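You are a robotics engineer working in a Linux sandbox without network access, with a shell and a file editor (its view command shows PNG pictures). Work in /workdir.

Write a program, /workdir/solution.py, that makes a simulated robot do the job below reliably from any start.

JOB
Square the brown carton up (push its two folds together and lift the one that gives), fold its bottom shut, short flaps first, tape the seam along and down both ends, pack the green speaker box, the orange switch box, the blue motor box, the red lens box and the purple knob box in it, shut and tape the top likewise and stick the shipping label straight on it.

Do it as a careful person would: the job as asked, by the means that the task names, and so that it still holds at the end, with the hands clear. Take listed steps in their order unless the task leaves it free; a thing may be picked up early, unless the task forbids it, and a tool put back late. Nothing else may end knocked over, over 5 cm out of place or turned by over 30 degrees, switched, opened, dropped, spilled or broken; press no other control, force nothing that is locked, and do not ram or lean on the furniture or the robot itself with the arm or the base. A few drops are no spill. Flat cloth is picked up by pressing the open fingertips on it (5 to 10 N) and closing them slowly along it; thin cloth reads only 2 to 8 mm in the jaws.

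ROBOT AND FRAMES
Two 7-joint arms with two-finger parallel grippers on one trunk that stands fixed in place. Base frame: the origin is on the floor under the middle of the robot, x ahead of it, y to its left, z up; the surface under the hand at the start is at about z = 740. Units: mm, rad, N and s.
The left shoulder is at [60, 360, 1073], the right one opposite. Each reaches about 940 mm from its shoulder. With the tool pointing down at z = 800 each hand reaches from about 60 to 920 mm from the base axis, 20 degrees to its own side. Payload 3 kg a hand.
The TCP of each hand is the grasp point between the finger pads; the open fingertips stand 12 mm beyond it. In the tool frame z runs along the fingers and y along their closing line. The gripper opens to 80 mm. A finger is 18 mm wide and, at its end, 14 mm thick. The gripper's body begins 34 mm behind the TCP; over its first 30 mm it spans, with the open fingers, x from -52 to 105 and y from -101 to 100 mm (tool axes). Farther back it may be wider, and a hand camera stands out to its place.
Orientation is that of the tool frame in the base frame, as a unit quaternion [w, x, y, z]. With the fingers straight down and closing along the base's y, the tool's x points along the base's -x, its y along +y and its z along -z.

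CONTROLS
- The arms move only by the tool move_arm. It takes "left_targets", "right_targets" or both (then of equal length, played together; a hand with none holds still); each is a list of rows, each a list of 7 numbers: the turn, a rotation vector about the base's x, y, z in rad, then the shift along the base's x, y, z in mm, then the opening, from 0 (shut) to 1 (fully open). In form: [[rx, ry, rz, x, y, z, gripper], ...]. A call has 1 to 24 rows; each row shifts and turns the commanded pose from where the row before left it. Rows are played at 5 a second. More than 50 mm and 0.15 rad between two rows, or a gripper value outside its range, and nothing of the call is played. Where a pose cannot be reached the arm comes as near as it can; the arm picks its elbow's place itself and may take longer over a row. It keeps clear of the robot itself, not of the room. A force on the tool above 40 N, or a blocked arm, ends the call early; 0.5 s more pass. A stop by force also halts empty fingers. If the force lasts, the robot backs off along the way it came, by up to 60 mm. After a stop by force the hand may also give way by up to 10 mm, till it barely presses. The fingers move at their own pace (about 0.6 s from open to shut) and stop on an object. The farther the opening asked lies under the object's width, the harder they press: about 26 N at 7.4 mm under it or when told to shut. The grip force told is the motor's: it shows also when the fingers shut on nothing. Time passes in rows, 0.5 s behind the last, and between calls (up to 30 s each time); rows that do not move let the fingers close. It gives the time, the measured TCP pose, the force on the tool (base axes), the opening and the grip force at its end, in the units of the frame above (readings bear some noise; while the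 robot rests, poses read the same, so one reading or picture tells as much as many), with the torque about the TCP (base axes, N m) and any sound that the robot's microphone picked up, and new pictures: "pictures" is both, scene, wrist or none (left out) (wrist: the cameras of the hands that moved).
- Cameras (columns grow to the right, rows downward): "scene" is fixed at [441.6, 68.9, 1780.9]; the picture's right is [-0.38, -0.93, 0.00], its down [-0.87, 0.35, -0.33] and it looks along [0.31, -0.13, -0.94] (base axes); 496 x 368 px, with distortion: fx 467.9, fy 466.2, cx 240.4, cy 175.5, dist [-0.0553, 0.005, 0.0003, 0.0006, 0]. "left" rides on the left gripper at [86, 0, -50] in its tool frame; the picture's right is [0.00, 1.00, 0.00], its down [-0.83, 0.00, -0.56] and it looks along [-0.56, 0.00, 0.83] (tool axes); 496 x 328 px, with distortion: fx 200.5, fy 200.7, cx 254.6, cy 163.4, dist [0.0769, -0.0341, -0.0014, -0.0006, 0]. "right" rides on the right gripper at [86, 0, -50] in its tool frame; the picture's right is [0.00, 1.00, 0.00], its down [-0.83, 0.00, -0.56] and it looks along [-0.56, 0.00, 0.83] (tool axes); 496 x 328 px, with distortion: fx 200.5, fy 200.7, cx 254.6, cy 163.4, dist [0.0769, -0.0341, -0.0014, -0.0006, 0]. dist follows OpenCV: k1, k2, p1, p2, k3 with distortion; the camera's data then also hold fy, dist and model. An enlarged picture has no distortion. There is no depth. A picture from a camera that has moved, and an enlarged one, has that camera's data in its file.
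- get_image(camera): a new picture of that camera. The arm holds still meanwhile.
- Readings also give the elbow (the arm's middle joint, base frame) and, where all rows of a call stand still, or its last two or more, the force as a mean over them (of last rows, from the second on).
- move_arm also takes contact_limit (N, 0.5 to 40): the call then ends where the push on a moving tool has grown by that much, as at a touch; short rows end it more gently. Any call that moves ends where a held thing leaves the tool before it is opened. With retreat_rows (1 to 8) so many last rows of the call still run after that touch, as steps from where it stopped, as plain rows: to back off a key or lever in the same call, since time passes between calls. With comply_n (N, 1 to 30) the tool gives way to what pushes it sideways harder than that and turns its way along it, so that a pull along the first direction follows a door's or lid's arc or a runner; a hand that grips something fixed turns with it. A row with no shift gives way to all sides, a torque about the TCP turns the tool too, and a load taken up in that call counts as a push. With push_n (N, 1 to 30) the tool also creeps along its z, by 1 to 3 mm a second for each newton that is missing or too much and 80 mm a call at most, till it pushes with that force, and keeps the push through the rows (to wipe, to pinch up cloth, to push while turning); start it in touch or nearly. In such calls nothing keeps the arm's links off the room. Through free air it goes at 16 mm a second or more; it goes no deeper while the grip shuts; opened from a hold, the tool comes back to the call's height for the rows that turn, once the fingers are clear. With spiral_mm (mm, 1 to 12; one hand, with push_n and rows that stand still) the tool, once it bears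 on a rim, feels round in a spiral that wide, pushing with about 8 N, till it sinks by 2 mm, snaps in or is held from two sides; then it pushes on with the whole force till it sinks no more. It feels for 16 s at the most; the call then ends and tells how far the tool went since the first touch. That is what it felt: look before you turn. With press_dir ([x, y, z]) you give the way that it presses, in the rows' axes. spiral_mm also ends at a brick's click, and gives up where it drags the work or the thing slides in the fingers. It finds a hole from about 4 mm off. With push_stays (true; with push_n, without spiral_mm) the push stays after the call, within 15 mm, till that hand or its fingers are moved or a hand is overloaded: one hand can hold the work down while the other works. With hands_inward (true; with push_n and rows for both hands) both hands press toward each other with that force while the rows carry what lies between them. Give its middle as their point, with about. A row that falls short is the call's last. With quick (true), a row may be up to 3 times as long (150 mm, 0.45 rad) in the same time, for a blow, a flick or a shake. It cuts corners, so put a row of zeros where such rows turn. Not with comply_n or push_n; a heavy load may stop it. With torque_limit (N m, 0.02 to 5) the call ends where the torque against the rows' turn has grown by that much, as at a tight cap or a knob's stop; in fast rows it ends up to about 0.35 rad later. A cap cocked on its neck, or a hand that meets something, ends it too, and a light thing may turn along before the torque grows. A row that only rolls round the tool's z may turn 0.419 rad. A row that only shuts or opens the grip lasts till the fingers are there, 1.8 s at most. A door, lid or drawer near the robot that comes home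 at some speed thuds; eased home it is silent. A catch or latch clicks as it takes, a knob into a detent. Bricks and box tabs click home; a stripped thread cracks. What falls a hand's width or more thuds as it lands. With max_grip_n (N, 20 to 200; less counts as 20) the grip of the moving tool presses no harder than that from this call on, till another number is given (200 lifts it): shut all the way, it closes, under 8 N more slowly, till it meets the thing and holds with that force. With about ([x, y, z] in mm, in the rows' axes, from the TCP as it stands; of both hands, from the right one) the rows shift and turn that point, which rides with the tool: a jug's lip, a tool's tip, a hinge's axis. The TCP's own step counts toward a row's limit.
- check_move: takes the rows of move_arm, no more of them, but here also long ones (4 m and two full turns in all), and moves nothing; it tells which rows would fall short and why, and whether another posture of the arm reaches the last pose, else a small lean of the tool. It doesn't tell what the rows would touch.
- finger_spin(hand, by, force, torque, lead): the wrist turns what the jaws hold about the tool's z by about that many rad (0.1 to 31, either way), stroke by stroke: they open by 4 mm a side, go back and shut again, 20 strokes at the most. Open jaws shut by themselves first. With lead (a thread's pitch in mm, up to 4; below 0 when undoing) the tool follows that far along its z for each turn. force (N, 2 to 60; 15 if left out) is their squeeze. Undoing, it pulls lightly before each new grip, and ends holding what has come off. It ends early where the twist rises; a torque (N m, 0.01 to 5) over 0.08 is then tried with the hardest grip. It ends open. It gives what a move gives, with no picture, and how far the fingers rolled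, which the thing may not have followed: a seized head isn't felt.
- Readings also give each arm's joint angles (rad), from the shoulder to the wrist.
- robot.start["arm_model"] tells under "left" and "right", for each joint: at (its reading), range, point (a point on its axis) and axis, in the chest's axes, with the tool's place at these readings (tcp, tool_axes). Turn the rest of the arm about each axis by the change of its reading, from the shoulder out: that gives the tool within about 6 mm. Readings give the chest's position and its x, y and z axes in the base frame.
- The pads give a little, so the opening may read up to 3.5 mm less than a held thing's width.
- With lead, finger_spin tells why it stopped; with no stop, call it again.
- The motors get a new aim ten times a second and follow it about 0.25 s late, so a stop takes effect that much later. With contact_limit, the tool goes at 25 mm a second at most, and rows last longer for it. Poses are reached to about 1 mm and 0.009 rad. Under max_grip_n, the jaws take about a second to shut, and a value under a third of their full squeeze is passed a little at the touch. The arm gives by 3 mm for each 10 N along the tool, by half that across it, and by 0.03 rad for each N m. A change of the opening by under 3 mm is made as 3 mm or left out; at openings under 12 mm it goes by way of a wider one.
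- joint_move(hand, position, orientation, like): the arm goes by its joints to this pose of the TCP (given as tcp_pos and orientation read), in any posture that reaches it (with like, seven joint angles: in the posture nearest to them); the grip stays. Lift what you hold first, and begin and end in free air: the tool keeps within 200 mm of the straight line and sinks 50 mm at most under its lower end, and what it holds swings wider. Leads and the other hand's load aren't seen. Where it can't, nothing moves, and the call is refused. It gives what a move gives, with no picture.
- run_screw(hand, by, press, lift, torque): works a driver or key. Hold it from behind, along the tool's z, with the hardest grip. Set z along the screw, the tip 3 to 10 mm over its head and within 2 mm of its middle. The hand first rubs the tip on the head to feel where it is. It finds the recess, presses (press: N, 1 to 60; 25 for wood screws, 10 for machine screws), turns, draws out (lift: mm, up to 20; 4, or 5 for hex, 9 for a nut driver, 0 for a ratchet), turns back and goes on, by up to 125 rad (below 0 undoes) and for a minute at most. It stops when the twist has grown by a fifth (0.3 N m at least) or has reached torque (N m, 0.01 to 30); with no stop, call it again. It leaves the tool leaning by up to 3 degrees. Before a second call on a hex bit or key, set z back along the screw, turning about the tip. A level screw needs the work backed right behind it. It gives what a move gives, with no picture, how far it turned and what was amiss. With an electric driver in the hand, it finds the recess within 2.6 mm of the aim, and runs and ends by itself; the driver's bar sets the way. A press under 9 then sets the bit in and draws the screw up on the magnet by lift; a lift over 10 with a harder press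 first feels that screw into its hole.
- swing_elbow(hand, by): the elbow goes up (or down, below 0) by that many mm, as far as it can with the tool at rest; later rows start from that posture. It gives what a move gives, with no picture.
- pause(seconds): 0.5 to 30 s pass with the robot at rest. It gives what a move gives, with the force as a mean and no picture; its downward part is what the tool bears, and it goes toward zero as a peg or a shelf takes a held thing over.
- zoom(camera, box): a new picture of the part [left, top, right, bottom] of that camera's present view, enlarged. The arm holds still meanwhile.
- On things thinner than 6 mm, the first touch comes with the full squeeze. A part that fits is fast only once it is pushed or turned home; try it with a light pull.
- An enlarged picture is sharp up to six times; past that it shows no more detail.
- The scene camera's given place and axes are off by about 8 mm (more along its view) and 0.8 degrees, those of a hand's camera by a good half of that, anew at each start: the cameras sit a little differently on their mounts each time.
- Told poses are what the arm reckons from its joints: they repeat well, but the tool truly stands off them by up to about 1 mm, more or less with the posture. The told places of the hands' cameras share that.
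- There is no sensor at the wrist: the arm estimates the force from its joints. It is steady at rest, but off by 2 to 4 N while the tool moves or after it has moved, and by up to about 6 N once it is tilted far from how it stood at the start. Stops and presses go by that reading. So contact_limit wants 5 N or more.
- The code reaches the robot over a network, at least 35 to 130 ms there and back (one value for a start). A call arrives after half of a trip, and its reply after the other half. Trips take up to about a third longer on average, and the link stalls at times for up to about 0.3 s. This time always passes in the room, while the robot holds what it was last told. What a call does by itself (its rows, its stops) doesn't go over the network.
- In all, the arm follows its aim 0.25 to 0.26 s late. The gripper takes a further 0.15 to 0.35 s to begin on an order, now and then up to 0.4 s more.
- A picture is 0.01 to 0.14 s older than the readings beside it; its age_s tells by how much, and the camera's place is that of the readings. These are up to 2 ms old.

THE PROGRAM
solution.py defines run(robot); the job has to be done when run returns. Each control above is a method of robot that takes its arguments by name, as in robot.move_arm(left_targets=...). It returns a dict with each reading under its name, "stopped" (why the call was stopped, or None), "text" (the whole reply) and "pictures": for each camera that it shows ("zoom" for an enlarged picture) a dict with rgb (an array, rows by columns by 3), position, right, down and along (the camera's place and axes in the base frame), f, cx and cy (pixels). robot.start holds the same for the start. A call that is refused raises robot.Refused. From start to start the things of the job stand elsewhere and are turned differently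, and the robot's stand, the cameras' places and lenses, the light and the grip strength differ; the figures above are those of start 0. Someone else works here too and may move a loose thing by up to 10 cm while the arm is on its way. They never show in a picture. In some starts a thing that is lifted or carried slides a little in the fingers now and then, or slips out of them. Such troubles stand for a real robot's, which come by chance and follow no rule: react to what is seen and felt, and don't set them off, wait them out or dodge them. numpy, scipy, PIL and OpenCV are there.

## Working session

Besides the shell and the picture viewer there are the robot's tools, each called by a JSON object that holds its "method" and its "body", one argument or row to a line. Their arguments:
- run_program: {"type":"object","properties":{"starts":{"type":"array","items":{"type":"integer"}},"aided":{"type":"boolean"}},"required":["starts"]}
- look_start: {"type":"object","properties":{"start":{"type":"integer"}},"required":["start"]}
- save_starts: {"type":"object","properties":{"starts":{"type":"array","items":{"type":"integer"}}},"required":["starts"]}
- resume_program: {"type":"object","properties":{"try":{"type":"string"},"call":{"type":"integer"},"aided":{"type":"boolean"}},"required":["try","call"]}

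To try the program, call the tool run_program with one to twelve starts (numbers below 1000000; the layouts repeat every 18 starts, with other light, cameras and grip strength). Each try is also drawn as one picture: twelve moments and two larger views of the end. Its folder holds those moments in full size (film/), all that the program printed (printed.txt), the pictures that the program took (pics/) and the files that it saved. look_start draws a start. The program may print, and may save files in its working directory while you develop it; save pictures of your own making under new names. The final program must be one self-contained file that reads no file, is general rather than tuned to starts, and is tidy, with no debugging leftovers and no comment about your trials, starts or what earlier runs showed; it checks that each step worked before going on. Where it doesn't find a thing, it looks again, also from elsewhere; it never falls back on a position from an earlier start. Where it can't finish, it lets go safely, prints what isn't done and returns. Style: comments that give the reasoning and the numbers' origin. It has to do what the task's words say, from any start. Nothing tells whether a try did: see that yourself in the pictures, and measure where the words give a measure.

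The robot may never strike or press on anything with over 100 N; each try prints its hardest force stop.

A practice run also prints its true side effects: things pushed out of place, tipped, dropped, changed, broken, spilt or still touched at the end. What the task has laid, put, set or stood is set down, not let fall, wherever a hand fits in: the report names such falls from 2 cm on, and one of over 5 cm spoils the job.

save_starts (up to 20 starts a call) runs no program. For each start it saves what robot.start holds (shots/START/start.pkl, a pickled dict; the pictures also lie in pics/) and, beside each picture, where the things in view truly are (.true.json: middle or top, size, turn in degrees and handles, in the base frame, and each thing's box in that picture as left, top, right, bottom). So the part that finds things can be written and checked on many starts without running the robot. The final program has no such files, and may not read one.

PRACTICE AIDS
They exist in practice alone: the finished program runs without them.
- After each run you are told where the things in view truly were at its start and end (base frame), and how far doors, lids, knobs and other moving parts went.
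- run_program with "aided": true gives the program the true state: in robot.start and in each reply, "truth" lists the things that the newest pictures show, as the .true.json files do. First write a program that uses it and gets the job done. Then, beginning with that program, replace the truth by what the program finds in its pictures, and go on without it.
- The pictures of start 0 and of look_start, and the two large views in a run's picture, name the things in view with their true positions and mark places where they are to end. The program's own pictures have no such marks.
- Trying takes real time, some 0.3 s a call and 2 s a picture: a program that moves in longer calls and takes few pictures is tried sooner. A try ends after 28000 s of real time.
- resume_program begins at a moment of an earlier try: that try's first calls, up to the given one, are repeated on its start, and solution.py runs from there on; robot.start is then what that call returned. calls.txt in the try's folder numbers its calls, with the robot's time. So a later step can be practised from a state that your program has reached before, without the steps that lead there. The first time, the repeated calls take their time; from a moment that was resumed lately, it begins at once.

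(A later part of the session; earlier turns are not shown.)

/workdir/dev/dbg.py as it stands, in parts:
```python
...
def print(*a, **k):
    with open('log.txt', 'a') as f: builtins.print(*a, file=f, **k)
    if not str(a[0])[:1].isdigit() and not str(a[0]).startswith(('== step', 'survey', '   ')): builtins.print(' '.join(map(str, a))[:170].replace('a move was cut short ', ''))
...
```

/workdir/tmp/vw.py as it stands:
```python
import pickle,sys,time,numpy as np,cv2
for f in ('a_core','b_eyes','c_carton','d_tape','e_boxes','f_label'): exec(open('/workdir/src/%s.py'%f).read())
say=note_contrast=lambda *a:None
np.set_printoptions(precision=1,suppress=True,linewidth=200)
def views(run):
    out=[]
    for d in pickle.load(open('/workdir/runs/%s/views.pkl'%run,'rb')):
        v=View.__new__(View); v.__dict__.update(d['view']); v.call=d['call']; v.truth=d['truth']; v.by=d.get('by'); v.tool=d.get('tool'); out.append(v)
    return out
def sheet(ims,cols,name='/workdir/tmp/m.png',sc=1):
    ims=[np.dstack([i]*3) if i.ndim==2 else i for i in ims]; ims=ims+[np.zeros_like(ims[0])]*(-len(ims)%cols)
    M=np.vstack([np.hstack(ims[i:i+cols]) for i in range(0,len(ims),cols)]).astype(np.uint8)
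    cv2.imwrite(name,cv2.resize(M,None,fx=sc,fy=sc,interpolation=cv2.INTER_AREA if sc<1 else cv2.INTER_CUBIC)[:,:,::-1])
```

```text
truly, at the end (base frame, mm): brown carton middle [590.0, -26.0, 866.0], turned -68.0 degrees; green speaker box middle [816.0, 278.0, 757.0], turned -155.0 degrees; brown carton inside top [661.0, 3.0, 911.0], turned -68.0 degrees; orange switch box middle [719.0, 319.0, 757.0], turned 108.0 degrees; blue motor box middle [561.0, 273.0, 757.0], turned 92.0 degrees; red lens box middle [805.0, 378.0, 757.0], turned 25.0 degrees; purple knob box middle [626.0, 379.0, 757.0], turned -155.0 degrees; shipping label middle [908.0, -352.0, 815.0], turned -80.0 degrees; brown carton front bottom flap middle [590.0, -26.0, 955.0], turned to -0.1 degrees (shut 90.0, open 0.0); brown carton left bottom flap middle [632.0, 68.0, 906.0], turned to 101.3 degrees (shut 90.0, open 0.0); brown carton back bottom flap middle [734.0, 26.0, 955.0], turned to 0.1 degrees (shut 90.0, open 0.0); brown carton right bottom flap middle [692.0, -68.0, 905.0], turned to 102.1 degrees (shut 90.0, open 0.0); brown carton left wall middle [619.0, 104.0, 866.0], turned to 87.4 degrees (shut 90.0, open 0.0); brown carton right wall middle [705.0, -103.0, 866.0], turned to 87.4 degrees (shut 90.0, open 0.0); brown carton back wall middle [734.0, 26.0, 866.0], turned to 92.6 degrees (shut 90.0, open 0.0); brown carton left top flap middle [619.0, 104.0, 782.0], turned to -0.0 degrees (shut 90.0, open 0.0)
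truly, parts that move: brown carton back bottom flap turns from 90 (shut) to 0 (open) degrees: 0 at the start, -2.3 to 0.4 on the way, 0.1 at the end; brown carton back wall turns from 90 (shut) to 0 (open) degrees: 178 at the start, 45 to 178 on the way, 92.6 at the end; brown carton front bottom flap turns from 90 (shut) to 0 (open) degrees: 0 at the start, -0.1 to 0.1 on the way, -0.1 at the end; brown carton left bottom flap turns from 90 (shut) to 0 (open) degrees: 0 at the start, 0 to 149 on the way, 101.3 at the end; brown carton back top flap turns from 90 (shut) to 0 (open) degrees: 0 at the start, 0 to 0 on the way, -0 at the end; brown carton left wall turns from 90 (shut) to 0 (open) degrees: 2 at the start, 2 to 104.6 on the way, 87.4 at the end; brown carton front top flap turns from 90 (shut) to 0 (open) degrees: 0 at the start, 0 to 0.1 on the way, 0.1 at the end; brown carton left top flap turns from 90 (shut) to 0 (open) degrees: 0 at the start, 0 to 0 on the way, -0 at the end
TROUBLE 187 Trouble('the short flaps do not stay in') [('<lambda>', 1478), ('shut', 1377), ('must', 1185)]

start 4: the program ran to its end; ended at 500 s after 251 calls; force stops 0; side effects: none; picture: runs/063_start4/film.png
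truly, at the start (base frame, mm): brown carton middle [695.0, -23.0, 742.0], turned -91.0 degrees; green speaker box middle [569.0, 240.0, 757.0], turned 124.0 degrees; brown carton inside top [651.0, -22.0, 818.0], turned -91.0 degrees; orange switch box middle [627.0, 381.0, 757.0], turned 32.0 degrees; blue motor box middle [800.0, 323.0, 757.0], turned -111.0 degrees; red lens box middle [686.0, 258.0, 757.0], turned -84.0 degrees; purple knob box middle [765.0, 206.0, 757.0], turned 100.0 degrees; shipping label middle [931.0, -307.0, 815.0], turned -87.0 degrees; brown carton back bottom flap middle [605.0, -172.0, 751.0], turned to 0.0 degrees (shut 90.0, open 0.0); brown carton back wall middle [693.0, -173.0, 751.0], turned to 178.0 degrees (shut 90.0, open 0.0); brown carton back top flap middle [782.0, -174.0, 751.0], turned to 0.0 degrees (shut 90.0, open 0.0); brown carton front bottom flap middle [606.0, -22.0, 742.0], turned to 0.0 degrees (shut 90.0, open 0.0); brown carton left bottom flap middle [611.0, 13.0, 748.0], turned to 0.0 degrees (shut 90.0, open 0.0); brown carton left wall middle [696.0, 12.0, 748.0], turned to 2.0 degrees (shut 90.0, open 0.0); brown carton front top flap middle [784.0, -24.0, 742.0], turned to 0.0 degrees (shut 90.0, open 0.0); brown carton left top flap middle [781.0, 11.0, 748.0], turned to 0.0 degrees (shut 90.0, open 0.0)
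truly, at the end (base frame, mm): brown carton middle [594.0, -26.0, 866.0], turned -67.0 degrees; green speaker box middle [815.0, 352.0, 757.0], turned 25.0 degrees; brown carton inside top [665.0, 4.0, 911.0], turned -67.0 degrees; orange switch box middle [625.0, 382.0, 757.0], turned 25.0 degrees; blue motor box middle [725.0, 382.0, 757.0], turned -155.0 degrees; red lens box middle [695.0, 292.0, 757.0], turned -155.0 degrees; purple knob box middle [805.0, 252.0, 757.0], turned 25.0 degrees; shipping label middle [931.0, -307.0, 815.0], turned -87.0 degrees; brown carton front bottom flap middle [594.0, -26.0, 955.0], turned to 0.2 degrees (shut 90.0, open 0.0); brown carton back bottom flap middle [737.0, 29.0, 955.0], turned to 0.4 degrees (shut 90.0, open 0.0); brown carton left bottom flap middle [635.0, 69.0, 904.0], turned to 103.2 degrees (shut 90.0, open 0.0); brown carton right bottom flap middle [697.0, -67.0, 904.0], turned to 103.5 degrees (shut 90.0, open 0.0); brown carton left wall middle [622.0, 104.0, 866.0], turned to 87.4 degrees (shut 90.0, open 0.0); brown carton right wall middle [710.0, -101.0, 866.0], turned to 87.4 degrees (shut 90.0, open 0.0); brown carton back wall middle [738.0, 29.0, 866.0], turned to 92.6 degrees (shut 90.0, open 0.0); brown carton left top flap middle [622.0, 104.0, 782.0], turned to -0.0 degrees (shut 90.0, open 0.0)
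truly, parts that move: brown carton back bottom flap turns from 90 (shut) to 0 (open) degrees: 0 at the start, -2.2 to 0.6 on the way, 0.4 at the end; brown carton back wall turns from 90 (shut) to 0 (open) degrees: 178 at the start, 45 to 178 on the way, 92.6 at the end; brown carton back top flap turns from 90 (shut) to 0 (open) degrees: 0 at the start, 0 to 0.1 on the way, 0.1 at the end; brown carton front bottom flap turns from 90 (shut) to 0 (open) degrees: 0 at the start, 0 to 0.2 on the way, 0.2 at the end; brown carton left bottom flap turns from 90 (shut) to 0 (open) degrees: 0 at the start, 0 to 150.8 on the way, 103.2 at the end; brown carton left wall turns from 90 (shut) to 0 (open) degrees: 2 at the start, 2 to 135 on the way, 87.4 at the end; brown carton front top flap turns from 90 (shut) to 0 (open) degrees: 0 at the start, 0 to 0.1 on the way, 0.1 at the end; brown carton left top flap turns from 90 (shut) to 0 (open) degrees: 0 at the start, 0 to 0 on the way, -0 at the end
Starting this step again: the purple box has moved
TROUBLE 251 Trouble('the short flaps do not stay in') [('<lambda>', 1478), ('shut', 1377), ('must', 1185)]

start 5: the program ran to its end; ended at 874 s after 487 calls; force stops 0; side effects: none; picture: runs/063_start5/film.png
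truly, at the start (base frame, mm): brown carton middle [694.0, -45.0, 742.0], turned -95.0 degrees; green speaker box middle [584.0, 207.0, 757.0], turned 38.0 degrees; brown carton inside top [649.0, -41.0, 818.0], turned -95.0 degrees; orange switch box middle [600.0, 322.0, 757.0], turned -83.0 degrees; blue motor box middle [692.0, 162.0, 757.0], turned 10.0 degrees; red lens box middle [702.0, 268.0, 757.0], turned -7.0 degrees; purple knob box middle [821.0, 277.0, 757.0], turned -45.0 degrees; shipping label middle [897.0, -354.0, 815.0], turned -86.0 degrees; brown carton back bottom flap middle [592.0, -187.0, 751.0], turned to 0.0 degrees (shut 90.0, open 0.0); brown carton back wall middle [681.0, -194.0, 751.0], turned to 178.0 degrees (shut 90.0, open 0.0); brown carton front bottom flap middle [605.0, -37.0, 742.0], turned to 0.0 degrees (shut 90.0, open 0.0); brown carton left bottom flap middle [612.0, -3.0, 748.0], turned to 0.0 degrees (shut 90.0, open 0.0); brown carton left wall middle [697.0, -10.0, 748.0], turned to 2.0 degrees (shut 90.0, open 0.0); brown carton back top flap middle [769.0, -202.0, 751.0], turned to 0.0 degrees (shut 90.0, open 0.0); brown carton front top flap middle [782.0, -52.0, 742.0], turned to 0.0 degrees (shut 90.0, open 0.0); brown carton left top flap middle [781.0, -17.0, 748.0], turned to 0.0 degrees (shut 90.0, open 0.0)
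truly, at the end (base frame, mm): brown carton middle [588.0, -28.0, 866.0], turned -66.0 degrees; green speaker box middle [816.0, 239.0, 757.0], turned 25.0 degrees; brown carton inside top [658.0, 3.0, 911.0], turned -66.0 degrees; orange switch box middle [600.0, 322.0, 757.0], turned -83.0 degrees; blue motor box middle [697.0, 379.0, 757.0], turned 26.0 degrees; red lens box middle [737.0, 298.0, 757.0], turned 25.0 degrees; purple knob box middle [797.0, 378.0, 757.0], turned 25.0 degrees; shipping label middle [897.0, -354.0, 815.0], turned -86.0 degrees; brown carton left bottom flap middle [628.0, 67.0, 913.0], turned to 91.0 degrees (shut 90.0, open 0.0); brown carton front bottom flap middle [623.0, -12.0, 917.0], turned to 90.1 degrees (shut 90.0, open 0.0); brown carton right bottom flap middle [690.0, -66.0, 911.0], turned to 92.6 degrees (shut 90.0, open 0.0); brown carton back bottom flap middle [696.0, 14.0, 917.0], turned to 89.8 degrees (shut 90.0, open 0.0); brown carton left wall middle [614.0, 103.0, 866.0], turned to 87.8 degrees (shut 90.0, open 0.0); brown carton right wall middle [705.0, -102.0, 866.0], turned to 87.8 degrees (shut 90.0, open 0.0); brown carton back wall middle [731.0, 29.0, 866.0], turned to 92.2 degrees (shut 90.0, open 0.0); brown carton left top flap middle [614.0, 103.0, 782.0], turned to -0.0 degrees (shut 90.0, open 0.0)
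truly, parts that move: brown carton back bottom flap turns from 90 (shut) to 0 (open) degrees: 0 at the start, -2.3 to 90.2 on the way, 89.8 at the end; brown carton back wall turns from 90 (shut) to 0 (open) degrees: 178 at the start, 45 to 178 on the way, 92.2 at the end; brown carton front bottom flap turns from 90 (shut) to 0 (open) degrees: 0 at the start, 0 to 90.4 on the way, 90.1 at the end; brown carton left bottom flap turns from 90 (shut) to 0 (open) degrees: 0 at the start, 0 to 150.4 on the way, 91 at the end; brown carton left wall turns from 90 (shut) to 0 (open) degrees: 2 at the start, 2 to 135 on the way, 87.8 at the end; brown carton back top flap turns from 90 (shut) to 0 (open) degrees: 0 at the start, -0.2 to 1.6 on the way, 1.6 at the end; brown carton front top flap turns from 90 (shut) to 0 (open) degrees: 0 at the start, 0 to 1.2 on the way, 0.7 at the end; brown carton left top flap turns from 90 (shut) to 0 (open) degrees: 0 at the start, 0 to 0 on the way, -0 at the end
Starting this step again: (stopped in row 19 (right hand): the held thing left the tool; the commanded pose is now the measured one)
TROUBLE 487 Trouble('the tape does not hold') [('tape', 1438), ('tape_half', 1433)]

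start 7: the program ran to its end; ended at 1789 s after 987 calls; force stops 1, the hardest at 40 N; side effects: none; picture: runs/063_start7/film.png
truly, at the start (base frame, mm): brown carton middle [672.0, 37.0, 742.0], turned -91.0 degrees; green speaker box middle [613.0, 223.0, 757.0], turned -65.0 degrees; brown carton inside top [628.0, 37.0, 818.0], turned -91.0 degrees; orange switch box middle [602.0, 334.0, 757.0], turned -34.0 degrees; blue motor box middle [733.0, 201.0, 757.0], turned -168.0 degrees; red lens box middle [712.0, 387.0, 757.0], turned 113.0 degrees; purple knob box middle [868.0, 366.0, 757.0], turned 147.0 degrees; shipping label middle [894.0, -304.0, 815.0], turned -87.0 degrees; brown carton back bottom flap middle [582.0, -112.0, 751.0], turned to 0.0 degrees (shut 90.0, open 0.0); brown carton right bottom flap middle [586.0, -148.0, 744.0], turned to -0.0 degrees (shut 90.0, open 0.0); brown carton front bottom flap middle [583.0, 37.0, 742.0], turned to 0.0 degrees (shut 90.0, open 0.0); brown carton left bottom flap middle [588.0, 73.0, 748.0], turned to 0.0 degrees (shut 90.0, open 0.0); brown carton back wall middle [671.0, -113.0, 751.0], turned to 178.0 degrees (shut 90.0, open 0.0); brown carton left wall middle [673.0, 72.0, 748.0], turned to 2.0 degrees (shut 90.0, open 0.0)
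truly, at the end (base frame, mm): brown carton middle [604.0, -45.0, 794.0], turned 107.0 degrees; green speaker box middle [666.0, 62.0, 765.0], turned -165.0 degrees; orange switch box middle [716.0, -89.0, 765.0], turned -161.0 degrees; blue motor box middle [685.0, -6.0, 763.0], turned -159.0 degrees; red lens box middle [661.0, 46.0, 799.0], turned 22.0 degrees; purple knob box middle [701.0, -52.0, 790.0], turned -160.0 degrees; shipping label middle [894.0, -304.0, 815.0], turned -87.0 degrees; brown carton right top flap middle [655.0, 57.0, 860.0], turned to 57.7 degrees (shut 90.0, open 0.0); brown carton front top flap middle [575.0, -54.0, 867.0], turned to -53.5 degrees (shut 90.0, open 0.0); brown carton left top flap middle [699.0, -96.0, 859.0], turned to 60.1 degrees (shut 90.0, open 0.0); brown carton back top flap middle [779.0, 13.0, 867.0], turned to -51.4 degrees (shut 90.0, open 0.0); brown carton right wall middle [645.0, 87.0, 793.0], turned to 87.7 degrees (shut 90.0, open 0.0); brown carton left wall middle [709.0, -127.0, 793.0], turned to 87.7 degrees (shut 90.0, open 0.0); brown carton back wall middle [749.0, 5.0, 792.0], turned to 92.3 degrees (shut 90.0, open 0.0); brown carton right bottom flap middle [656.0, 51.0, 746.0], turned to 89.7 degrees (shut 90.0, open 0.0); brown carton left bottom flap middle [696.0, -91.0, 746.0], turned to 89.7 degrees (shut 90.0, open 0.0)
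truly, parts that move: brown carton back bottom flap turns from 90 (shut) to 0 (open) degrees: 0 at the start, -2.3 to 90 on the way, 89.6 at the end; brown carton right bottom flap turns from 90 (shut) to 0 (open) degrees: -0 at the start, -0 to 152.9 on the way, 89.7 at the end; brown carton front bottom flap turns from 90 (shut) to 0 (open) degrees: 0 at the start, 0 to 90.1 on the way, 89.5 at the end; brown carton left bottom flap turns from 90 (shut) to 0 (open) degrees: 0 at the start, 0 to 146 on the way, 89.7 at the end; brown carton back wall turns from 90 (shut) to 0 (open) degrees: 178 at the start, 45 to 178 on the way, 92.3 at the end; brown carton left wall turns from 90 (shut) to 0 (open) degrees: 2 at the start, 2 to 105 on the way, 87.7 at the end; brown carton back top flap turns from 90 (shut) to 0 (open) degrees: 0 at the start, -91.1 to 1.4 on the way, -51.4 at the end; brown carton front top flap turns from 90 (shut) to 0 (open) degrees: 0 at the start, -93.9 to 1.2 on the way, -53.5 at the end
Starting this step again: (stopped in row 2 (left hand): the force on the tool passed its limit at 40 N (the readings are from after the stop); the c
Starting this step again: (out of reach)
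Starting this step again: (out of reach)
Starting this step again: (out of reach)
Starting this step again: (out of reach)
TROUBLE 987 Trouble('the long flaps do not stay in') [('<lambda>', 1483), ('shut', 1378), ('must', 1185)]

start 9: the program ran to its end; ended at 1887 s after 1055 calls; force stops 0; side effects: none; picture: runs/063_start9/film.png
truly, at the start (base frame, mm): brown carton middle [682.0, -68.0, 742.0], turned -77.0 degrees; green speaker box middle [624.0, 160.0, 757.0], turned 40.0 degrees; brown carton inside top [639.0, -77.0, 818.0], turned -77.0 degrees; orange switch box middle [859.0, 228.0, 757.0], turned 3.0 degrees; blue motor box middle [717.0, 139.0, 757.0], turned -88.0 degrees; red lens box middle [755.0, 339.0, 757.0], turned -88.0 degrees; purple knob box middle [834.0, 114.0, 757.0], turned 76.0 degrees; shipping label middle [947.0, -366.0, 815.0], turned -105.0 degrees; brown carton back bottom flap middle [628.0, -233.0, 751.0], turned to 0.0 degrees (shut 90.0, open 0.0); brown carton back wall middle [715.0, -214.0, 751.0], turned to 178.0 degrees (shut 90.0, open 0.0); brown carton front bottom flap middle [596.0, -87.0, 742.0], turned to 0.0 degrees (shut 90.0, open 0.0); brown carton left bottom flap middle [592.0, -52.0, 748.0], turned to 0.0 degrees (shut 90.0, open 0.0); brown carton left wall middle [675.0, -33.0, 748.0], turned to 2.0 degrees (shut 90.0, open 0.0); brown carton back top flap middle [802.0, -194.0, 751.0], turned to 0.0 degrees (shut 90.0, open 0.0); brown carton front top flap middle [769.0, -48.0, 742.0], turned to 0.0 degrees (shut 90.0, open 0.0); brown carton left top flap middle [757.0, -15.0, 748.0], turned to 0.0 degrees (shut 90.0, open 0.0)
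truly, at the end (base frame, mm): brown carton middle [594.0, -40.0, 792.0], turned 117.0 degrees; orange switch box middle [710.0, -64.0, 764.0], turned 27.0 degrees; blue motor box middle [679.0, 5.0, 760.0], turned -153.0 degrees; red lens box middle [648.0, 57.0, 798.0], turned -153.0 degrees; purple knob box middle [703.0, -50.0, 798.0], turned 27.0 degrees; shipping label middle [947.0, -366.0, 815.0], turned -105.0 degrees; brown carton front top flap middle [621.0, -27.0, 867.0], turned to 51.0 degrees (shut 90.0, open 0.0); brown carton right top flap middle [630.0, 63.0, 840.0], turned to 88.2 degrees (shut 90.0, open 0.0); brown carton back top flap middle [704.0, 20.0, 869.0], turned to 48.1 degrees (shut 90.0, open 0.0); brown carton left top flap middle [694.0, -70.0, 840.0], turned to 88.3 degrees (shut 90.0, open 0.0); brown carton right wall middle [612.0, 96.0, 792.0], turned to 88.3 degrees (shut 90.0, open 0.0); brown carton left wall middle [712.0, -104.0, 792.0], turned to 88.3 degrees (shut 90.0, open 0.0); brown carton back wall middle [730.0, 33.0, 792.0], turned to 91.7 degrees (shut 90.0, open 0.0); brown carton left bottom flap middle [694.0, -70.0, 745.0], turned to 89.7 degrees (shut 90.0, open 0.0); red tape gun middle [805.0, -318.0, 789.0], turned 99.0 degrees
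truly, parts that move: brown carton back bottom flap turns from 90 (shut) to 0 (open) degrees: 0 at the start, -2.3 to 90.3 on the way, 90 at the end; brown carton back wall turns from 90 (shut) to 0 (open) degrees: 178 at the start, 45 to 178 on the way, 91.7 at the end; brown carton front bottom flap turns from 90 (shut) to 0 (open) degrees: 0 at the start, 0 to 90.4 on the way, 90 at the end; brown carton left bottom flap turns from 90 (shut) to 0 (open) degrees: 0 at the start, 0 to 151.7 on the way, 89.7 at the end; brown carton left wall turns from 90 (shut) to 0 (open) degrees: 2 at the start, 2 to 135 on the way, 88.3 at the end; brown carton back top flap turns from 90 (shut) to 0 (open) degrees: 0 at the start, -94 to 87.2 on the way, 48.1 at the end; brown carton front top flap turns from 90 (shut) to 0 (open) degrees: 0 at the start, -91.7 to 89.6 on the way, 51 at the end; brown carton left top flap turns from 90 (shut) to 0 (open) degrees: 0 at the start, -109 to 103.5 on the way, 88.3 at the end
Starting this step again: (stopped in row 22 (right hand): the held thing left the tool; the commanded pose is now the measured one)
Starting this step again: the tape gun is not where it was
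Starting this step again: the tape gun is not where it was
Starting this step again: the tape gun is not where it was
Starting this step again: the tape gun is not where it was
Starting this step again: the tape gun is not where it was
Starting this step again: the tape gun is not where it was
Starting this step again: the tape gun is not where it was
TROUBLE 1055 Trouble('the tape does not hold') [('tape', 1438), ('tape_half', 1433)]

start 10: the program ran to its end; ended at 1617 s after 920 calls; force stops 0; side effects: none; picture: runs/063_start10/film.png
truly, at the start (base frame, mm): brown carton middle [672.0, -103.0, 742.0], turned -100.0 degrees; green speaker box middle [576.0, 96.0, 757.0], turned 167.0 degrees; brown carton inside top [628.0, -95.0, 818.0], turned -100.0 degrees; orange switch box middle [562.0, 209.0, 757.0], turned 51.0 degrees; blue motor box middle [740.0, 98.0, 757.0], turned 79.0 degrees; red lens box middle [868.0, 183.0, 757.0], turned -11.0 degrees; purple knob box middle [682.0, 228.0, 757.0], turned -38.0 degrees; shipping label middle [907.0, -422.0, 815.0], turned -94.0 degrees; brown carton back bottom flap middle [559.0, -236.0, 751.0], turned to 0.0 degrees (shut 90.0, open 0.0); brown carton back wall middle [647.0, -250.0, 751.0], turned to 178.0 degrees (shut 90.0, open 0.0); brown carton front bottom flap middle [584.0, -88.0, 742.0], turned to 0.0 degrees (shut 90.0, open 0.0); brown carton left bottom flap middle [594.0, -54.0, 748.0], turned to 0.0 degrees (shut 90.0, open 0.0); brown carton left wall middle [678.0, -68.0, 748.0], turned to 2.0 degrees (shut 90.0, open 0.0); brown carton back top flap middle [735.0, -265.0, 751.0], turned to 0.0 degrees (shut 90.0, open 0.0); brown carton front top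 flap middle [759.0, -117.0, 742.0], turned to 0.0 degrees (shut 90.0, open 0.0); brown carton left top flap middle [761.0, -82.0, 748.0], turned to 0.0 degrees (shut 90.0, open 0.0)
truly, at the end (base frame, mm): brown carton middle [595.0, -39.0, 792.0], turned 116.0 degrees; orange switch box middle [709.0, -66.0, 764.0], turned 25.0 degrees; blue motor box middle [678.0, 3.0, 760.0], turned 26.0 degrees; red lens box middle [648.0, 56.0, 798.0], turned 26.0 degrees; purple knob box middle [703.0, -53.0, 798.0], turned 27.0 degrees; shipping label middle [907.0, -422.0, 815.0], turned -94.0 degrees; brown carton front top flap middle [622.0, -26.0, 867.0], turned to 50.7 degrees (shut 90.0, open 0.0); brown carton right top flap middle [632.0, 63.0, 840.0], turned to 88.4 degrees (shut 90.0, open 0.0); brown carton back top flap middle [706.0, 19.0, 868.0], turned to 48.5 degrees (shut 90.0, open 0.0); brown carton left top flap middle [694.0, -71.0, 840.0], turned to 88.4 degrees (shut 90.0, open 0.0); brown carton right wall middle [615.0, 97.0, 792.0], turned to 88.1 degrees (shut 90.0, open 0.0); brown carton left wall middle [712.0, -104.0, 792.0], turned to 88.1 degrees (shut 90.0, open 0.0); brown carton back wall middle [732.0, 32.0, 792.0], turned to 91.9 degrees (shut 90.0, open 0.0); brown carton left bottom flap middle [694.0, -71.0, 745.0], turned to 89.7 degrees (shut 90.0, open 0.0); brown carton back bottom flap middle [697.0, 15.0, 742.0], turned to 90.0 degrees (shut 90.0, open 0.0); red tape gun middle [851.0, -313.0, 782.0], turned 99.0 degrees
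truly, parts that move: brown carton back bottom flap turns from 90 (shut) to 0 (open) degrees: 0 at the start, -2.3 to 90.3 on the way, 90 at the end; brown carton back wall turns from 90 (shut) to 0 (open) degrees: 178 at the start, 45 to 178 on the way, 91.9 at the end; brown carton front bottom flap turns from 90 (shut) to 0 (open) degrees: 0 at the start, 0 to 90.3 on the way, 90 at the end; brown carton left bottom flap turns from 90 (shut) to 0 (open) degrees: 0 at the start, 0 to 145.2 on the way, 89.7 at the end; brown carton left wall turns from 90 (shut) to 0 (open) degrees: 2 at the start, 2 to 135 on the way, 88.1 at the end; brown carton back top flap turns from 90 (shut) to 0 (open) degrees: 0 at the start, -91 to 86.4 on the way, 48.5 at the end; brown carton front top flap turns from 90 (shut) to 0 (open) degrees: 0 at the start, -91.8 to 89.1 on the way, 50.7 at the end; brown carton left top flap turns from 90 (shut) to 0 (open) degrees: 0 at the start, -108.7 to 107.3 on the way, 88.4 at the end
Starting this step again: (stopped in row 8 (right hand): the held thing left the tool; the commanded pose is now the measured one)
Starting this step again: the tape gun is not where it was
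Starting this step again: the tape gun is not to be seen
Starting this step again: the tape gun is not to be seen
Starting this step again: the tape gun is not to be seen
Starting this step again: the tape gun is not where it was
Starting this step again: the tape gun is not to be seen
Starting this step again: the tape gun is not to be seen
Starting this step again: the tape gun is not to be seen
TROUBLE 920 Trouble('the tape does not hold') [('tape', 1438), ('tape_half', 1433)]

start 13: the program ran to its end; ended at 1731 s after 956 calls; force stops 0; side effects: none; picture: runs/063_start13/film.png
truly, at the start (base frame, mm): brown carton middle [739.0, -133.0, 742.0], turned -100.0 degrees; green speaker box middle [760.0, 55.0, 757.0], turned 113.0 degrees; brown carton inside top [695.0, -125.0, 818.0], turned -100.0 degrees; orange switch box middle [642.0, 131.0, 757.0], turned -104.0 degrees; blue motor box middle [794.0, 196.0, 757.0], turned 159.0 degrees; red lens box middle [679.0, 335.0, 757.0], turned 7.0 degrees; purple knob box middle [903.0, 185.0, 757.0], turned -176.0 degrees; shipping label middle [947.0, -395.0, 815.0], turned -90.0 degrees; brown carton back bottom flap middle [624.0, -264.0, 751.0], turned to 0.0 degrees (shut 90.0, open 0.0); brown carton right bottom flap middle [622.0, -300.0, 744.0], turned to -0.0 degrees (shut 90.0, open 0.0); brown carton front bottom flap middle [651.0, -117.0, 742.0], turned to 0.0 degrees (shut 90.0, open 0.0); brown carton back wall middle [712.0, -280.0, 751.0], turned to 178.0 degrees (shut 90.0, open 0.0); brown carton left bottom flap middle [661.0, -83.0, 748.0], turned to 0.0 degrees (shut 90.0, open 0.0); brown carton left wall middle [745.0, -98.0, 748.0], turned to 2.0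 degrees (shut 90.0, open 0.0); brown carton back top flap middle [799.0, -296.0, 751.0], turned to 0.0 degrees (shut 90.0, open 0.0); brown carton front top flap middle [826.0, -149.0, 742.0], turned to 0.0 degrees (shut 90.0, open 0.0)
truly, at the end (base frame, mm): brown carton middle [744.0, -3.0, 792.0], turned -65.0 degrees; shipping label middle [641.0, -48.0, 846.0], turned 25.0 degrees; brown carton back top flap middle [642.0, -58.0, 844.0], turned to 88.9 degrees (shut 90.0, open 0.0); brown carton left top flap middle [646.0, 28.0, 839.0], turned to 89.7 degrees (shut 90.0, open 0.0); brown carton right top flap middle [707.0, -106.0, 839.0], turned to 89.7 degrees (shut 90.0, open 0.0); brown carton front top flap middle [710.0, -20.0, 844.0], turned to 89.1 degrees (shut 90.0, open 0.0); brown carton back wall middle [608.0, -74.0, 792.0], turned to 92.1 degrees (shut 90.0, open 0.0); brown carton left wall middle [628.0, 62.0, 792.0], turned to 87.9 degrees (shut 90.0, open 0.0); brown carton right wall middle [724.0, -140.0, 792.0], turned to 87.9 degrees (shut 90.0, open 0.0)
truly, parts that move: brown carton back bottom flap turns from 90 (shut) to 0 (open) degrees: 0 at the start, -2.3 to 90.3 on the way, 90 at the end; brown carton right bottom flap turns from 90 (shut) to 0 (open) degrees: -0 at the start, -0 to 156 on the way, 89.7 at the end; brown carton front bottom flap turns from 90 (shut) to 0 (open) degrees: 0 at the start, 0 to 90.3 on the way, 90 at the end; brown carton back wall turns from 90 (shut) to 0 (open) degrees: 178 at the start, 45 to 178 on the way, 92.1 at the end; brown carton left bottom flap turns from 90 (shut) to 0 (open) degrees: 0 at the start, 0 to 149.5 on the way, 89.7 at the end; brown carton left wall turns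 from 90 (shut) to 0 (open) degrees: 2 at the start, 2 to 135 on the way, 87.9 at the end; brown carton back top flap turns from 90 (shut) to 0 (open) degrees: 0 at the start, -91.6 to 89.1 on the way, 88.9 at the end; brown carton front top flap turns from 90 (shut) to 0 (open) degrees: 0 at the start, -92.1 to 89.3 on the way, 89.1 at the end
Starting this step again: (out of reach)
Starting this step again: (out of reach)
Starting this step again: (out of reach)
Starting this step again: (out of reach)
Starting this step again: (out of reach)
DONE [] Bbf=90 Btf=88 fbf=90 ftf=89 lbf=89 ltf=89 lw=87 rbf=89 rtf=89 | [676.  -38.5 792. ] [744.  -3.] yaw -65.0 [641. -48. 846.  25.   1.]

start 17: the program ran to its end; ended at 1633 s after 855 calls; force stops 2, the hardest at 40 N; side effects: none; picture: runs/063_start17/film.png
truly, at the start (base frame, mm): brown carton middle [693.0, -176.0, 742.0], turned -98.0 degrees; green speaker box middle [555.0, 66.0, 757.0], turned 34.0 degrees; brown carton inside top [649.0, -170.0, 818.0], turned -98.0 degrees; orange switch box middle [586.0, 236.0, 757.0], turned 157.0 degrees; blue motor box middle [646.0, 73.0, 757.0], turned -95.0 degrees; red lens box middle [684.0, 242.0, 757.0], turned 67.0 degrees; purple knob box middle [809.0, 165.0, 757.0], turned -140.0 degrees; shipping label middle [930.0, -463.0, 815.0], turned -115.0 degrees; brown carton back bottom flap middle [585.0, -312.0, 751.0], turned to 0.0 degrees (shut 90.0, open 0.0); brown carton front bottom flap middle [605.0, -164.0, 742.0], turned to 0.0 degrees (shut 90.0, open 0.0); brown carton left bottom flap middle [614.0, -130.0, 748.0], turned to 0.0 degrees (shut 90.0, open 0.0); brown carton right bottom flap middle [584.0,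 -348.0, 744.0], turned to -0.0 degrees (shut 90.0, open 0.0); brown carton back wall middle [673.0, -324.0, 751.0], turned to 178.0 degrees (shut 90.0, open 0.0); brown carton left wall middle [698.0, -141.0, 748.0], turned to 2.0 degrees (shut 90.0, open 0.0); brown carton right wall middle [668.0, -359.0, 744.0], turned to 2.0 degrees (shut 90.0, open 0.0); brown carton left top flap middle [782.0, -153.0, 748.0], turned to 0.0 degrees (shut 90.0, open 0.0)
truly, at the end (base frame, mm): brown carton middle [595.0, -46.0, 792.0], turned 112.0 degrees; orange switch box middle [709.0, -82.0, 764.0], turned -157.0 degrees; blue motor box middle [678.0, 2.0, 762.0], turned -153.0 degrees; red lens box middle [647.0, 52.0, 798.0], turned 25.0 degrees; purple knob box middle [697.0, -43.0, 790.0], turned -155.0 degrees; shipping label middle [930.0, -463.0, 815.0], turned -115.0 degrees; brown carton front top flap middle [622.0, -35.0, 867.0], turned to 50.8 degrees (shut 90.0, open 0.0); brown carton right top flap middle [638.0, 54.0, 840.0], turned to 88.4 degrees (shut 90.0, open 0.0); brown carton back top flap middle [708.0, 5.0, 868.0], turned to 49.0 degrees (shut 90.0, open 0.0); brown carton left top flap middle [692.0, -84.0, 840.0], turned to 88.5 degrees (shut 90.0, open 0.0); brown carton right wall middle [623.0, 89.0, 792.0], turned to 88.1 degrees (shut 90.0, open 0.0); brown carton left wall middle [707.0, -119.0, 792.0], turned to 88.1 degrees (shut 90.0, open 0.0); brown carton back wall middle [735.0, 16.0, 792.0], turned to 91.9 degrees (shut 90.0, open 0.0); red tape gun middle [855.0, -314.0, 786.0], turned 91.0 degrees
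truly, parts that move: brown carton back bottom flap turns from 90 (shut) to 0 (open) degrees: 0 at the start, -2.3 to 90.3 on the way, 90 at the end; brown carton front bottom flap turns from 90 (shut) to 0 (open) degrees: 0 at the start, 0 to 90.3 on the way, 90 at the end; brown carton left bottom flap turns from 90 (shut) to 0 (open) degrees: 0 at the start, 0 to 148.2 on the way, 89.7 at the end; brown carton right bottom flap turns from 90 (shut) to 0 (open) degrees: -0 at the start, -0 to 156.6 on the way, 89.7 at the end; brown carton back wall turns from 90 (shut) to 0 (open) degrees: 178 at the start, 45 to 178 on the way, 91.9 at the end; brown carton left wall turns from 90 (shut) to 0 (open) degrees: 2 at the start, 2 to 105.2 on the way, 88.1 at the end; brown carton right wall turns from 90 (shut) to 0 (open) degrees: 2 at the start, 2 to 135 on the way, 88.1 at the end; brown carton left top flap turns from 90 (shut) to 0 (open) degrees: 0 at the start, -109.9 to 103.3 on the way, 88.5 at the end
Starting this step again: (stopped in row 2 (left hand): the force on the tool passed its limit at 40 N (the readings are from after the stop); the c
Starting this step again: (stopped in row 2 (left hand): the force on the tool passed its limit at 40 N (the readings are from after the stop); the c
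Starting this step again: (stopped in row 8 (right hand): the held thing left the tool; the commanded pose is now the measured one)
Starting this step again: the tape gun is not where it was
Starting this step again: the tape gun is not to be seen
Starting this step again: the tape gun is not to be seen
Starting this step again: the tape gun is not to be seen
Starting this step again: (stopped in row 10 (left hand): the held thing left the tool; the commanded pose is now the measured one)
Starting this step again: the tape gun is not where it was
Starting this step again: the tape gun is not to be seen
Starting this step again: the tape gun is not to be seen
Starting this step again: the tape gun is not to be seen
TROUBLE 855 Trouble('the tape does not hold') [('tape', 1438), ('tape_half', 1433)]
```

```bash
cd /workdir; for s in 0 1 5 9 10 17; do echo "--- $s"; grep -B1 -A2 "left the tool; the commanded pose is now the measured one \[" runs/063_start$s/log.txt | cut -c1-175; done
```

```text
--- 0
614 -44 L [-0.9 -0.4  5.9] R [-1.2 -2.7 -5.5] 
   ! 615 stopped in row 3 (right hand): the held thing left the tool; the commanded pose is now the measured one []
      left [624.6  76.4 933. ] F [-1.  -0.1  1.4] T [-0.1 -0.1  0.1] q 0.21 0.33 0.23 2.13 1.62 0.46 0.96
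      right [ 714.1 -112.3 1081.2] F [-1.7 -2.5 -1.4] T [ 0.6 -0.1  0.2] q 1.63 1.23 -1.61 2.08 2.41 1.04 -1.08
--- 1
1055 red L [ 1.7 -0.9  0.1] R [-1.9 -2.3  1.3]  [643.5 377.   25.8] [ 646.  378.  757. -155.    0.] [0. 0. 0.]
   ! 1062 stopped in row 5 (left hand): the held thing left the tool; the commanded pose is now the measured one []
      left [643.1 372.2 949.2] F [0.1 2.  1.9] T [-0.4  0.1 -0. ] q -0.46 0.19 0.42 2.3 -0.67 0.37 -2.16
      right [ 607.1 -302.2 1080.9] F [-0.8  0.1 -0.5] T [ 0.  -0.1  0.2] q -0.04 -0.02 0.06 2.08 0.35 1.07 -1.63
--
1675 gun gripped L [-0.2 -0.2  6.2] R [-0.4  0.3  0.3]  22.2
   ! 1676 stopped in row 4 (right hand): the held thing left the tool; the commanded pose is now the measured one []
      left [598.6  72.9 860.5] F [-0.4 -0.5  1.9] T [0.2 0.  0.2] q 0.22 0.45 0.23 2.13 1.82 0.48 0.7
      right [ 631.8 -477.4  809.5] F [ 0.  -2.3  2.7] T [ 0.2 -0.   0.5] q 0.94 1.06 -1.15 2.17 1.88 0.9 1.55
Starting this step again: a move was cut short (stopped in row 4 (right hand): the held thing left the tool; the commanded pose is now the measured one)
   ! 1677 stopped in row 1 (right hand): the held thing left the tool; the commanded pose is now the measured one []
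      left [595.7  78.1 867.4] F [-1.2  0.1  0. ] T [ 0.  -0.   0.2] q 0.21 0.42 0.23 2.16 1.8 0.48 0.71
      right [ 631.6 -477.5  809.6] F [ 0.6 -1.4  0.9] T [ 0.2 -0.   0.4] q 0.94 1.06 -1.15 2.17 1.88 0.9 1.55
--- 5
467 gun gripped L [ 0.9 -1.1  5.5] R [ 2.8 -1.5  1. ]  22.0
   ! 470 stopped in row 19 (right hand): the held thing left the tool; the commanded pose is now the measured one []
      left [624.   78.6 932.8] F [ 1.1 -1.   0.5] T [-0.1 -0.1 -0.4] q 0.21 0.33 0.22 2.13 1.58 0.49 0.97
      right [ 771.9 -322.  1092.4] F [3.1 2.7 2. ] T [-0.5  0.3  0.1] q 1.14 0.94 -1.5 1.98 2.24 1.28 -0.5
--- 9
556 gun gripped L [-0.3 -0.4  8.1] R [ 2.5  0.6 -1.6]  22.0
   ! 559 stopped in row 22 (right hand): the held thing left the tool; the commanded pose is now the measured one []
      left [620.1  71.2 934. ] F [-2.6 -0.1  2.1] T [ 0.1 -0.   0.3] q 0.16 0.33 0.3 2.13 1.64 0.42 0.96
      right [ 802.5 -307.7 1098.6] F [ 2.3 -0.3 -2.3] T [0.2 0.1 0.3] q 0.92 0.78 -1.26 1.82 2.16 1.31 -0.85
--- 10
454 gun gripped L [1.1 1.2 5.3] R [ 0.5 -0.2  3.4]  21.9
   ! 457 stopped in row 8 (right hand): the held thing left the tool; the commanded pose is now the measured one []
      left [627.6  77.8 933.4] F [1.3 1.1 0.1] T [-0.2  0.3 -0.2] q 0.21 0.34 0.22 2.12 1.6 0.48 0.97
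      right [ 720.7 -368.4 1067. ] F [-0.4  1.1  1.6] T [-0.4 -0.1 -0.3] q 1.22 1.02 -1.64 2.03 1.78 1.25 0.7
--- 17
355 gun gripped L [-0.4 -0.1  5.5] R [ 0.3 -0.8  0.9]  22.1
   ! 358 stopped in row 8 (right hand): the held thing left the tool; the commanded pose is now the measured one []
      left [634.1  76.5 933.8] F [-0.2  0.1  1.8] T [-0.1 -0.1  0.2] q 0.2 0.35 0.22 2.09 1.51 0.52 1.01
      right [ 719.6 -369.  1067.8] F [-1.5  1.3  1.5] T [-0.3  0.2  0. ] q 1.24 0.78 -1.54 2.04 1.64 1.02 0.62
--
620 blue L [ 1.7 -0.3 -0.8] R [-0.8 -0.8  1.3]  [627.9 378.1  23.6] [ 625.  378.  757. -156.    0.] [0. 0. 0.]
   ! 627 stopped in row 10 (left hand): the held thing left the tool; the commanded pose is now the measured one []
      left [660.4 145.3 949.7] F [3.  4.6 1.3] T [-0.6  0.4 -0.3] q -0.2 0.39 0.61 2.02 -0.86 0.68 -1.7
      right [ 639.2 -299.3 1081. ] F [-1.   1.2  1.4] T [-0.3  0.1  0.2] q -0.09 0.08 0.11 1.97 0.34 1.08 -1.62
```

View /workdir/runs/063_start13/film.png

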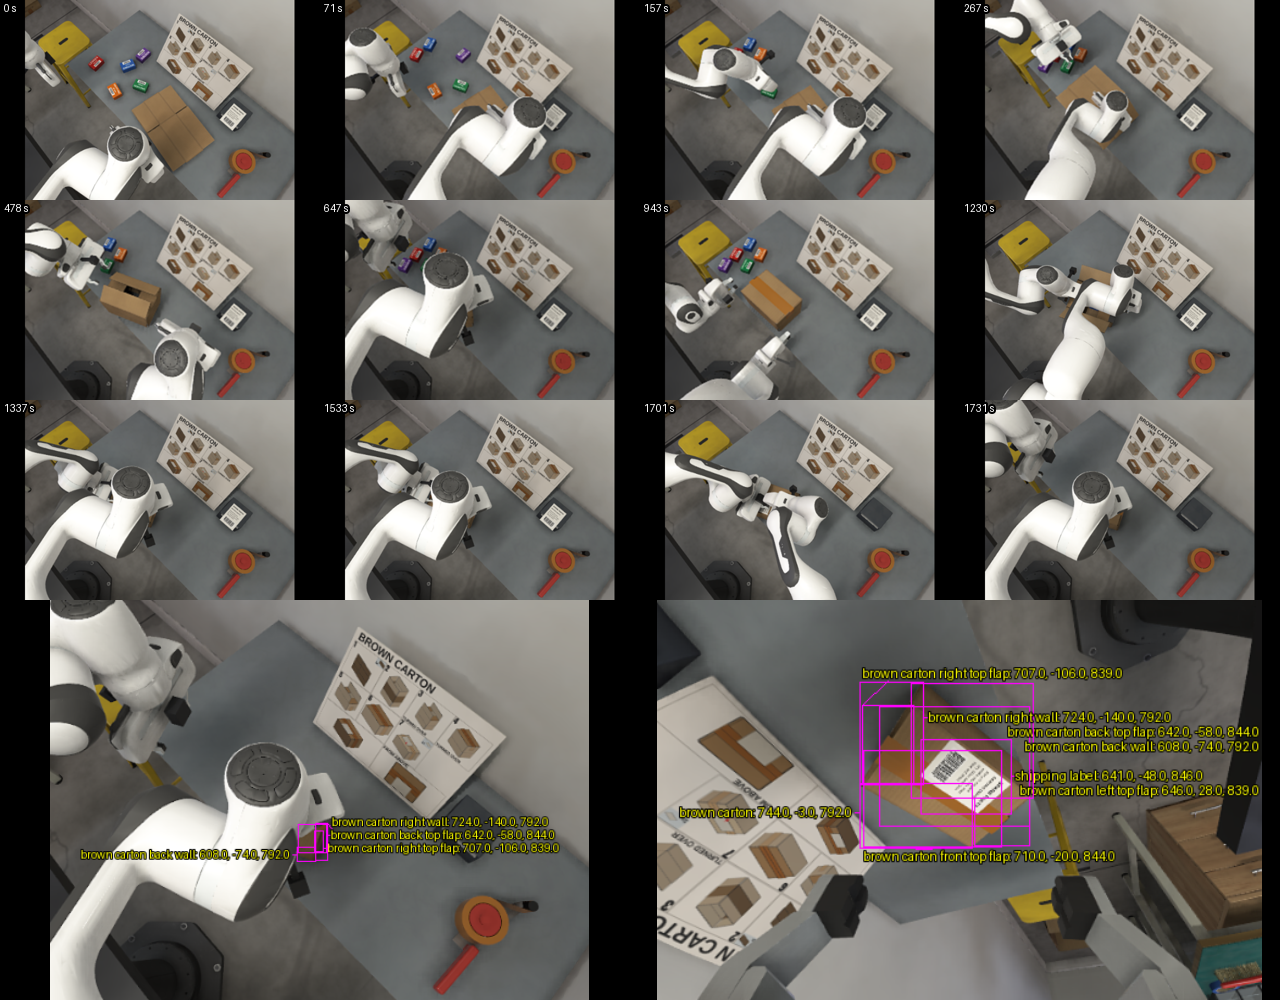

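```bash
cd /workdir; for s in 0 1 5 7 9 10 13 17; do echo "--- $s"; grep -E "lifted|gun gripped|left the tool;.*\[\]" runs/063_start$s/log.txt | sed -E 's/L \[[^]]*\] R \[[^]]*\]//; s/the held thing.*//; s/heard: //' | tr -s ' ' | tr '\n' ';' | cut -c1-1500; echo; done; sed -n '/^614/,$p' runs/063_start0/log.txt | head -0; grep -B14 "! 615" runs/063_start0/log.txt | cut -c1-150
```

```text
--- 0
309 gun gripped 22.0;361 lifted snap piv -0.2 h [-46.3 1.4 0.3];400 gun gripped 22.0;447 lifted snap piv 0.4 h [-45.6 0.7 0.9];486 gun gripped 22.0;526 lifted snap piv 0.4 h [-45.6 0.1 0.8];565 gun gripped 22.0; ! 615 stopped in row 3 (right hand): ;

--- 1
274 gun gripped 22.2;314 lifted snap piv 0.1 h [-45.6 2. 1.4];353 gun gripped 21.9;393 lifted snap piv -0.3 h [-46.3 2.1 1. ];432 gun gripped 22.2;472 lifted snap piv -0.1 h [-45.9 1.9 0.7];511 gun gripped 22.2;552 lifted snap piv 0.3 h [-47.1 1.8 0.6];622 gun gripped 21.9;662 lifted snap piv 0.0 h [-45.9 1.5 1.5];701 gun gripped 21.9;746 lifted snap piv -0.3 h [-46.3 2. 0.5];785 gun gripped 22.2;826 lifted snap piv 0.3 h [-45.7 1.2 1.3];865 gun gripped 21.9;910 lifted snap piv 0.1 h [-44.6 1.3 0.8]; ! 1062 stopped in row 5 (left hand): ;1171 gun gripped 22.2;1210 lifted snap piv 0.0 h [-45.7 1.8 1.2];1249 gun gripped 22.2;1290 lifted snap piv -0.4 h [-46.7 1.8 0.6];1329 gun gripped 22.2;1368 lifted snap piv 0.1 h [-46. 1.5 1.4];1407 gun gripped 22.2;1447 lifted snap piv 0.2 h [-45.4 1.3 0.7];1517 gun gripped 22.2;1557 lifted snap piv 0.1 h [-46.3 1.4 1.1];1596 gun gripped 22.2;1636 lifted snap piv 0.2 h [-45.9 2.3 1.4];1675 gun gripped 22.2; ! 1676 stopped in row 4 (right hand): ; ! 1677 stopped in row 1 (right hand): ;1716 gun gripped 22.2;1754 lifted snap piv 0.0 h [-46.1 2.2 1.1];1789 label lifted 0.3 [ 798. -295. 975. -90.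 49.];

--- 5
232 gun gripped 22.0;269 lifted snap piv 0.5 h [-43. -0.1 -0.2];309 gun gripped 22.0;347 lifted snap piv 0.3 h [-45.4 0.3 0.1];387 gun gripped 22.0;427 lifted snap piv 0.1 h [-44.7 -0.1 0.2];467 gun gripped 22.0; ! 470 stopped in row 19 (right hand): ;

--- 7
181 gun gripped 22.0;224 lifted snap piv 0.3 h [-48.3 0.1 0.2];264 gun gripped 22.0;310 lifted snap piv 0.4 h [-46.4 -0.3 0.1];350 gun gripped 22.0;393 lifted snap piv 0.0 h [-46.9 0.6 1.3];433 gun gripped 22.0;474 lifted snap piv 0.1 h [-47.3 -0. 0.4];545 gun gripped 22.0;588 lifted snap piv -0.2 h [-47.1 0.7 0.3];628 gun gripped 22.0;671 lifted snap piv 0.1 h [-46.4 -0. 0.4];

--- 9
213 gun gripped 22.0;253 lifted snap piv 0.2 h [-45.1 0.3 0.9];292 gun gripped 22.0;331 lifted snap piv -0.3 h [-45.2 0.7 0.1];370 gun gripped 22.0;409 lifted snap piv 0.5 h [-45.2 0.3 -0.3];448 gun gripped 22.0;486 lifted snap piv 0.0 h [-45.3 0.6 0.2];556 gun gripped 22.0; ! 559 stopped in row 22 (right hand): ;

--- 10
216 gun gripped 21.9;256 lifted snap piv 0.0 h [-44.8 0. 0.1];296 gun gripped 21.9;335 lifted snap piv -0.4 h [-45.6 -0. 0. ];375 gun gripped 21.9;414 lifted snap piv 0.3 h [-44.8 -0.6 0.1];454 gun gripped 21.9; ! 457 stopped in row 8 (right hand): ;

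--- 13
232 gun gripped 21.8;280 gun gripped 21.8;320 lifted snap piv -0.2 h [-45.2 0.3 0.7];390 gun gripped 22.1;438 gun gripped 21.8;479 lifted snap piv 0.2 h [-44.5 -0. -0.1];728 gun gripped 21.8;765 lifted snap piv -0.2 h [-44.5 0.1 0.1];842 gun gripped 21.8;878 lifted snap piv 0.3 h [-46. 0. -1.4];920 label lifted 0.2 [ 883. -395. 973. -90. 48.];

--- 17
277 gun gripped 22.1;316 lifted snap piv 0.0 h [-44.8 -0.4 -0.2];355 gun gripped 22.1; ! 358 stopped in row 8 (right hand): ; ! 627 stopped in row 10 (left hand): ;

544 see L [0.5 1.4 0. ] R [-3.  -0.2 -1.6]  0 [661.2  -1.9 115.2  59.6  90.   87.1  87.3] 0.90 0.91 Bbf=89 Btf=2 fbf=90 ftf=0 lbf=89 ltf=0 lw=87 rbf=9
544 tape [ 5  1 -1 -3 -5 -7 -7 -8 -8 -7 -6 -5 27 27 26]
546 search L [1.1 0.6 1.5] R [-3.4 -2.8 -1.8]  tape gun (array([ 649.9, -670.6,   13. ]), 1.0)
554 held L [-1.9 -0.4  8.1] R [-2.8  0.2 -1.7]  Bbf=89 Btf=2 fbf=90 ftf=0 lbf=89 ltf=0 lw=87 rbf=92 rtf=0 | [660.   1. 866.] [589. -29.] yaw -65.0
555 glance L [-1.9 -0.4  8.1] R [-2.8  0.2 -1.7]  [662.4  -2.  114.9  90.   90.   88.4  87.5] 0.84 Bbf=89 Btf=2 fbf=90 ftf=0 lbf=89 ltf=0 lw=87 rbf=92
562 gun L [-1.8  0.3  7.1] R [-2.2 -2.5 -1.2]  [ 651.6 -669.9   13.1] 1.0 [ 649. -670.   12.]
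565 gun gripped L [-1.1 -0.5  6.8] R [-3.2 -1.4 -1.2]  22.0
585 press 48 -16.0 L [-1.3  0.5  6.1] R [ 0.3 -5.8  6.5]  5.698428313054911
590 press 30 -16.0 L [-1.5  0.8  6.3] R [-3.  -5.  -1.4]  0.8290639137020712
595 press 10 -16.0 L [-1.5  0.6  6.4] R [-2.1 -4.  -4.9]  1.4884505278748643
611 press -104 -16.0 L [-1.2  0.   6.2] R [-3.  -4.  -5.8]  -6.8
612 -84 L [-0.7  0.3  6. ] R [-2.9 -3.5 -6.5] 
613 -64 L [-0.8 -0.1  6. ] R [-2.9 -3.2 -4.2] 
614 -44 L [-0.9 -0.4  5.9] R [-1.2 -2.7 -5.5] 
   ! 615 stopped in row 3 (right hand): the held thing left the tool; the commanded pose is now the measured one []
```

```bash
cd /workdir; cat > tmp/q4.py <<'E'
exec(open('/workdir/tmp/vw.py').read())
ims=[]
for s,c in ((0,615),(5,470),(9,559),(10,457),(17,358),(1,1677)):
    vs=[v for v in views('063_start%d'%s) if v.call>c and v.hand=='right']
    v=[v for v in vs if 'search' in v.by or 'see' in v.by][:3]
    g=v[-1].truth['red tape gun']; print(s,[(x.call,x.by[-2:]) for x in v],g['centre'],g['yaw'],g['tilt'],g['handles'])
    ims+=[v[0].rgb,v[-1].rgb] if s!=1 else []
sheet(ims,2,sc=1)
E
python3 tmp/q4.py
```

```text
0 [(633, ['see', 'overview']), (645, ['see', 'overview']), (657, ['see', 'overview'])] [821.0, -269.0, 794.0] 135.0 90 [[888.0, -336.0, 787.0]]
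5 [(487, ['see', 'overview'])] [791.0, -349.0, 789.0] 86.0 90 [[785.0, -442.0, 772.0]]
9 [(576, ['see', 'overview']), (578, ['act', 'search']), (580, ['act', 'search'])] [804.0, -315.0, 789.0] 99.0 90 [[819.0, -408.0, 772.0]]
10 [(474, ['see', 'overview']), (486, ['see', 'overview']), (498, ['see', 'overview'])] [851.0, -313.0, 782.0] 99.0 147 [[851.0, -407.0, 765.0]]
17 [(375, ['see', 'overview']), (387, ['see', 'overview']), (399, ['see', 'overview'])] [855.0, -314.0, 786.0] 91.0 134 [[844.0, -406.0, 765.0]]
1 [(1695, ['see', 'overview']), (1697, ['act', 'search']), (1772, ['see', 'overview'])] [674.0, -454.0, 769.0] 11.0 0 [[586.0, -489.0, 769.0]]
```

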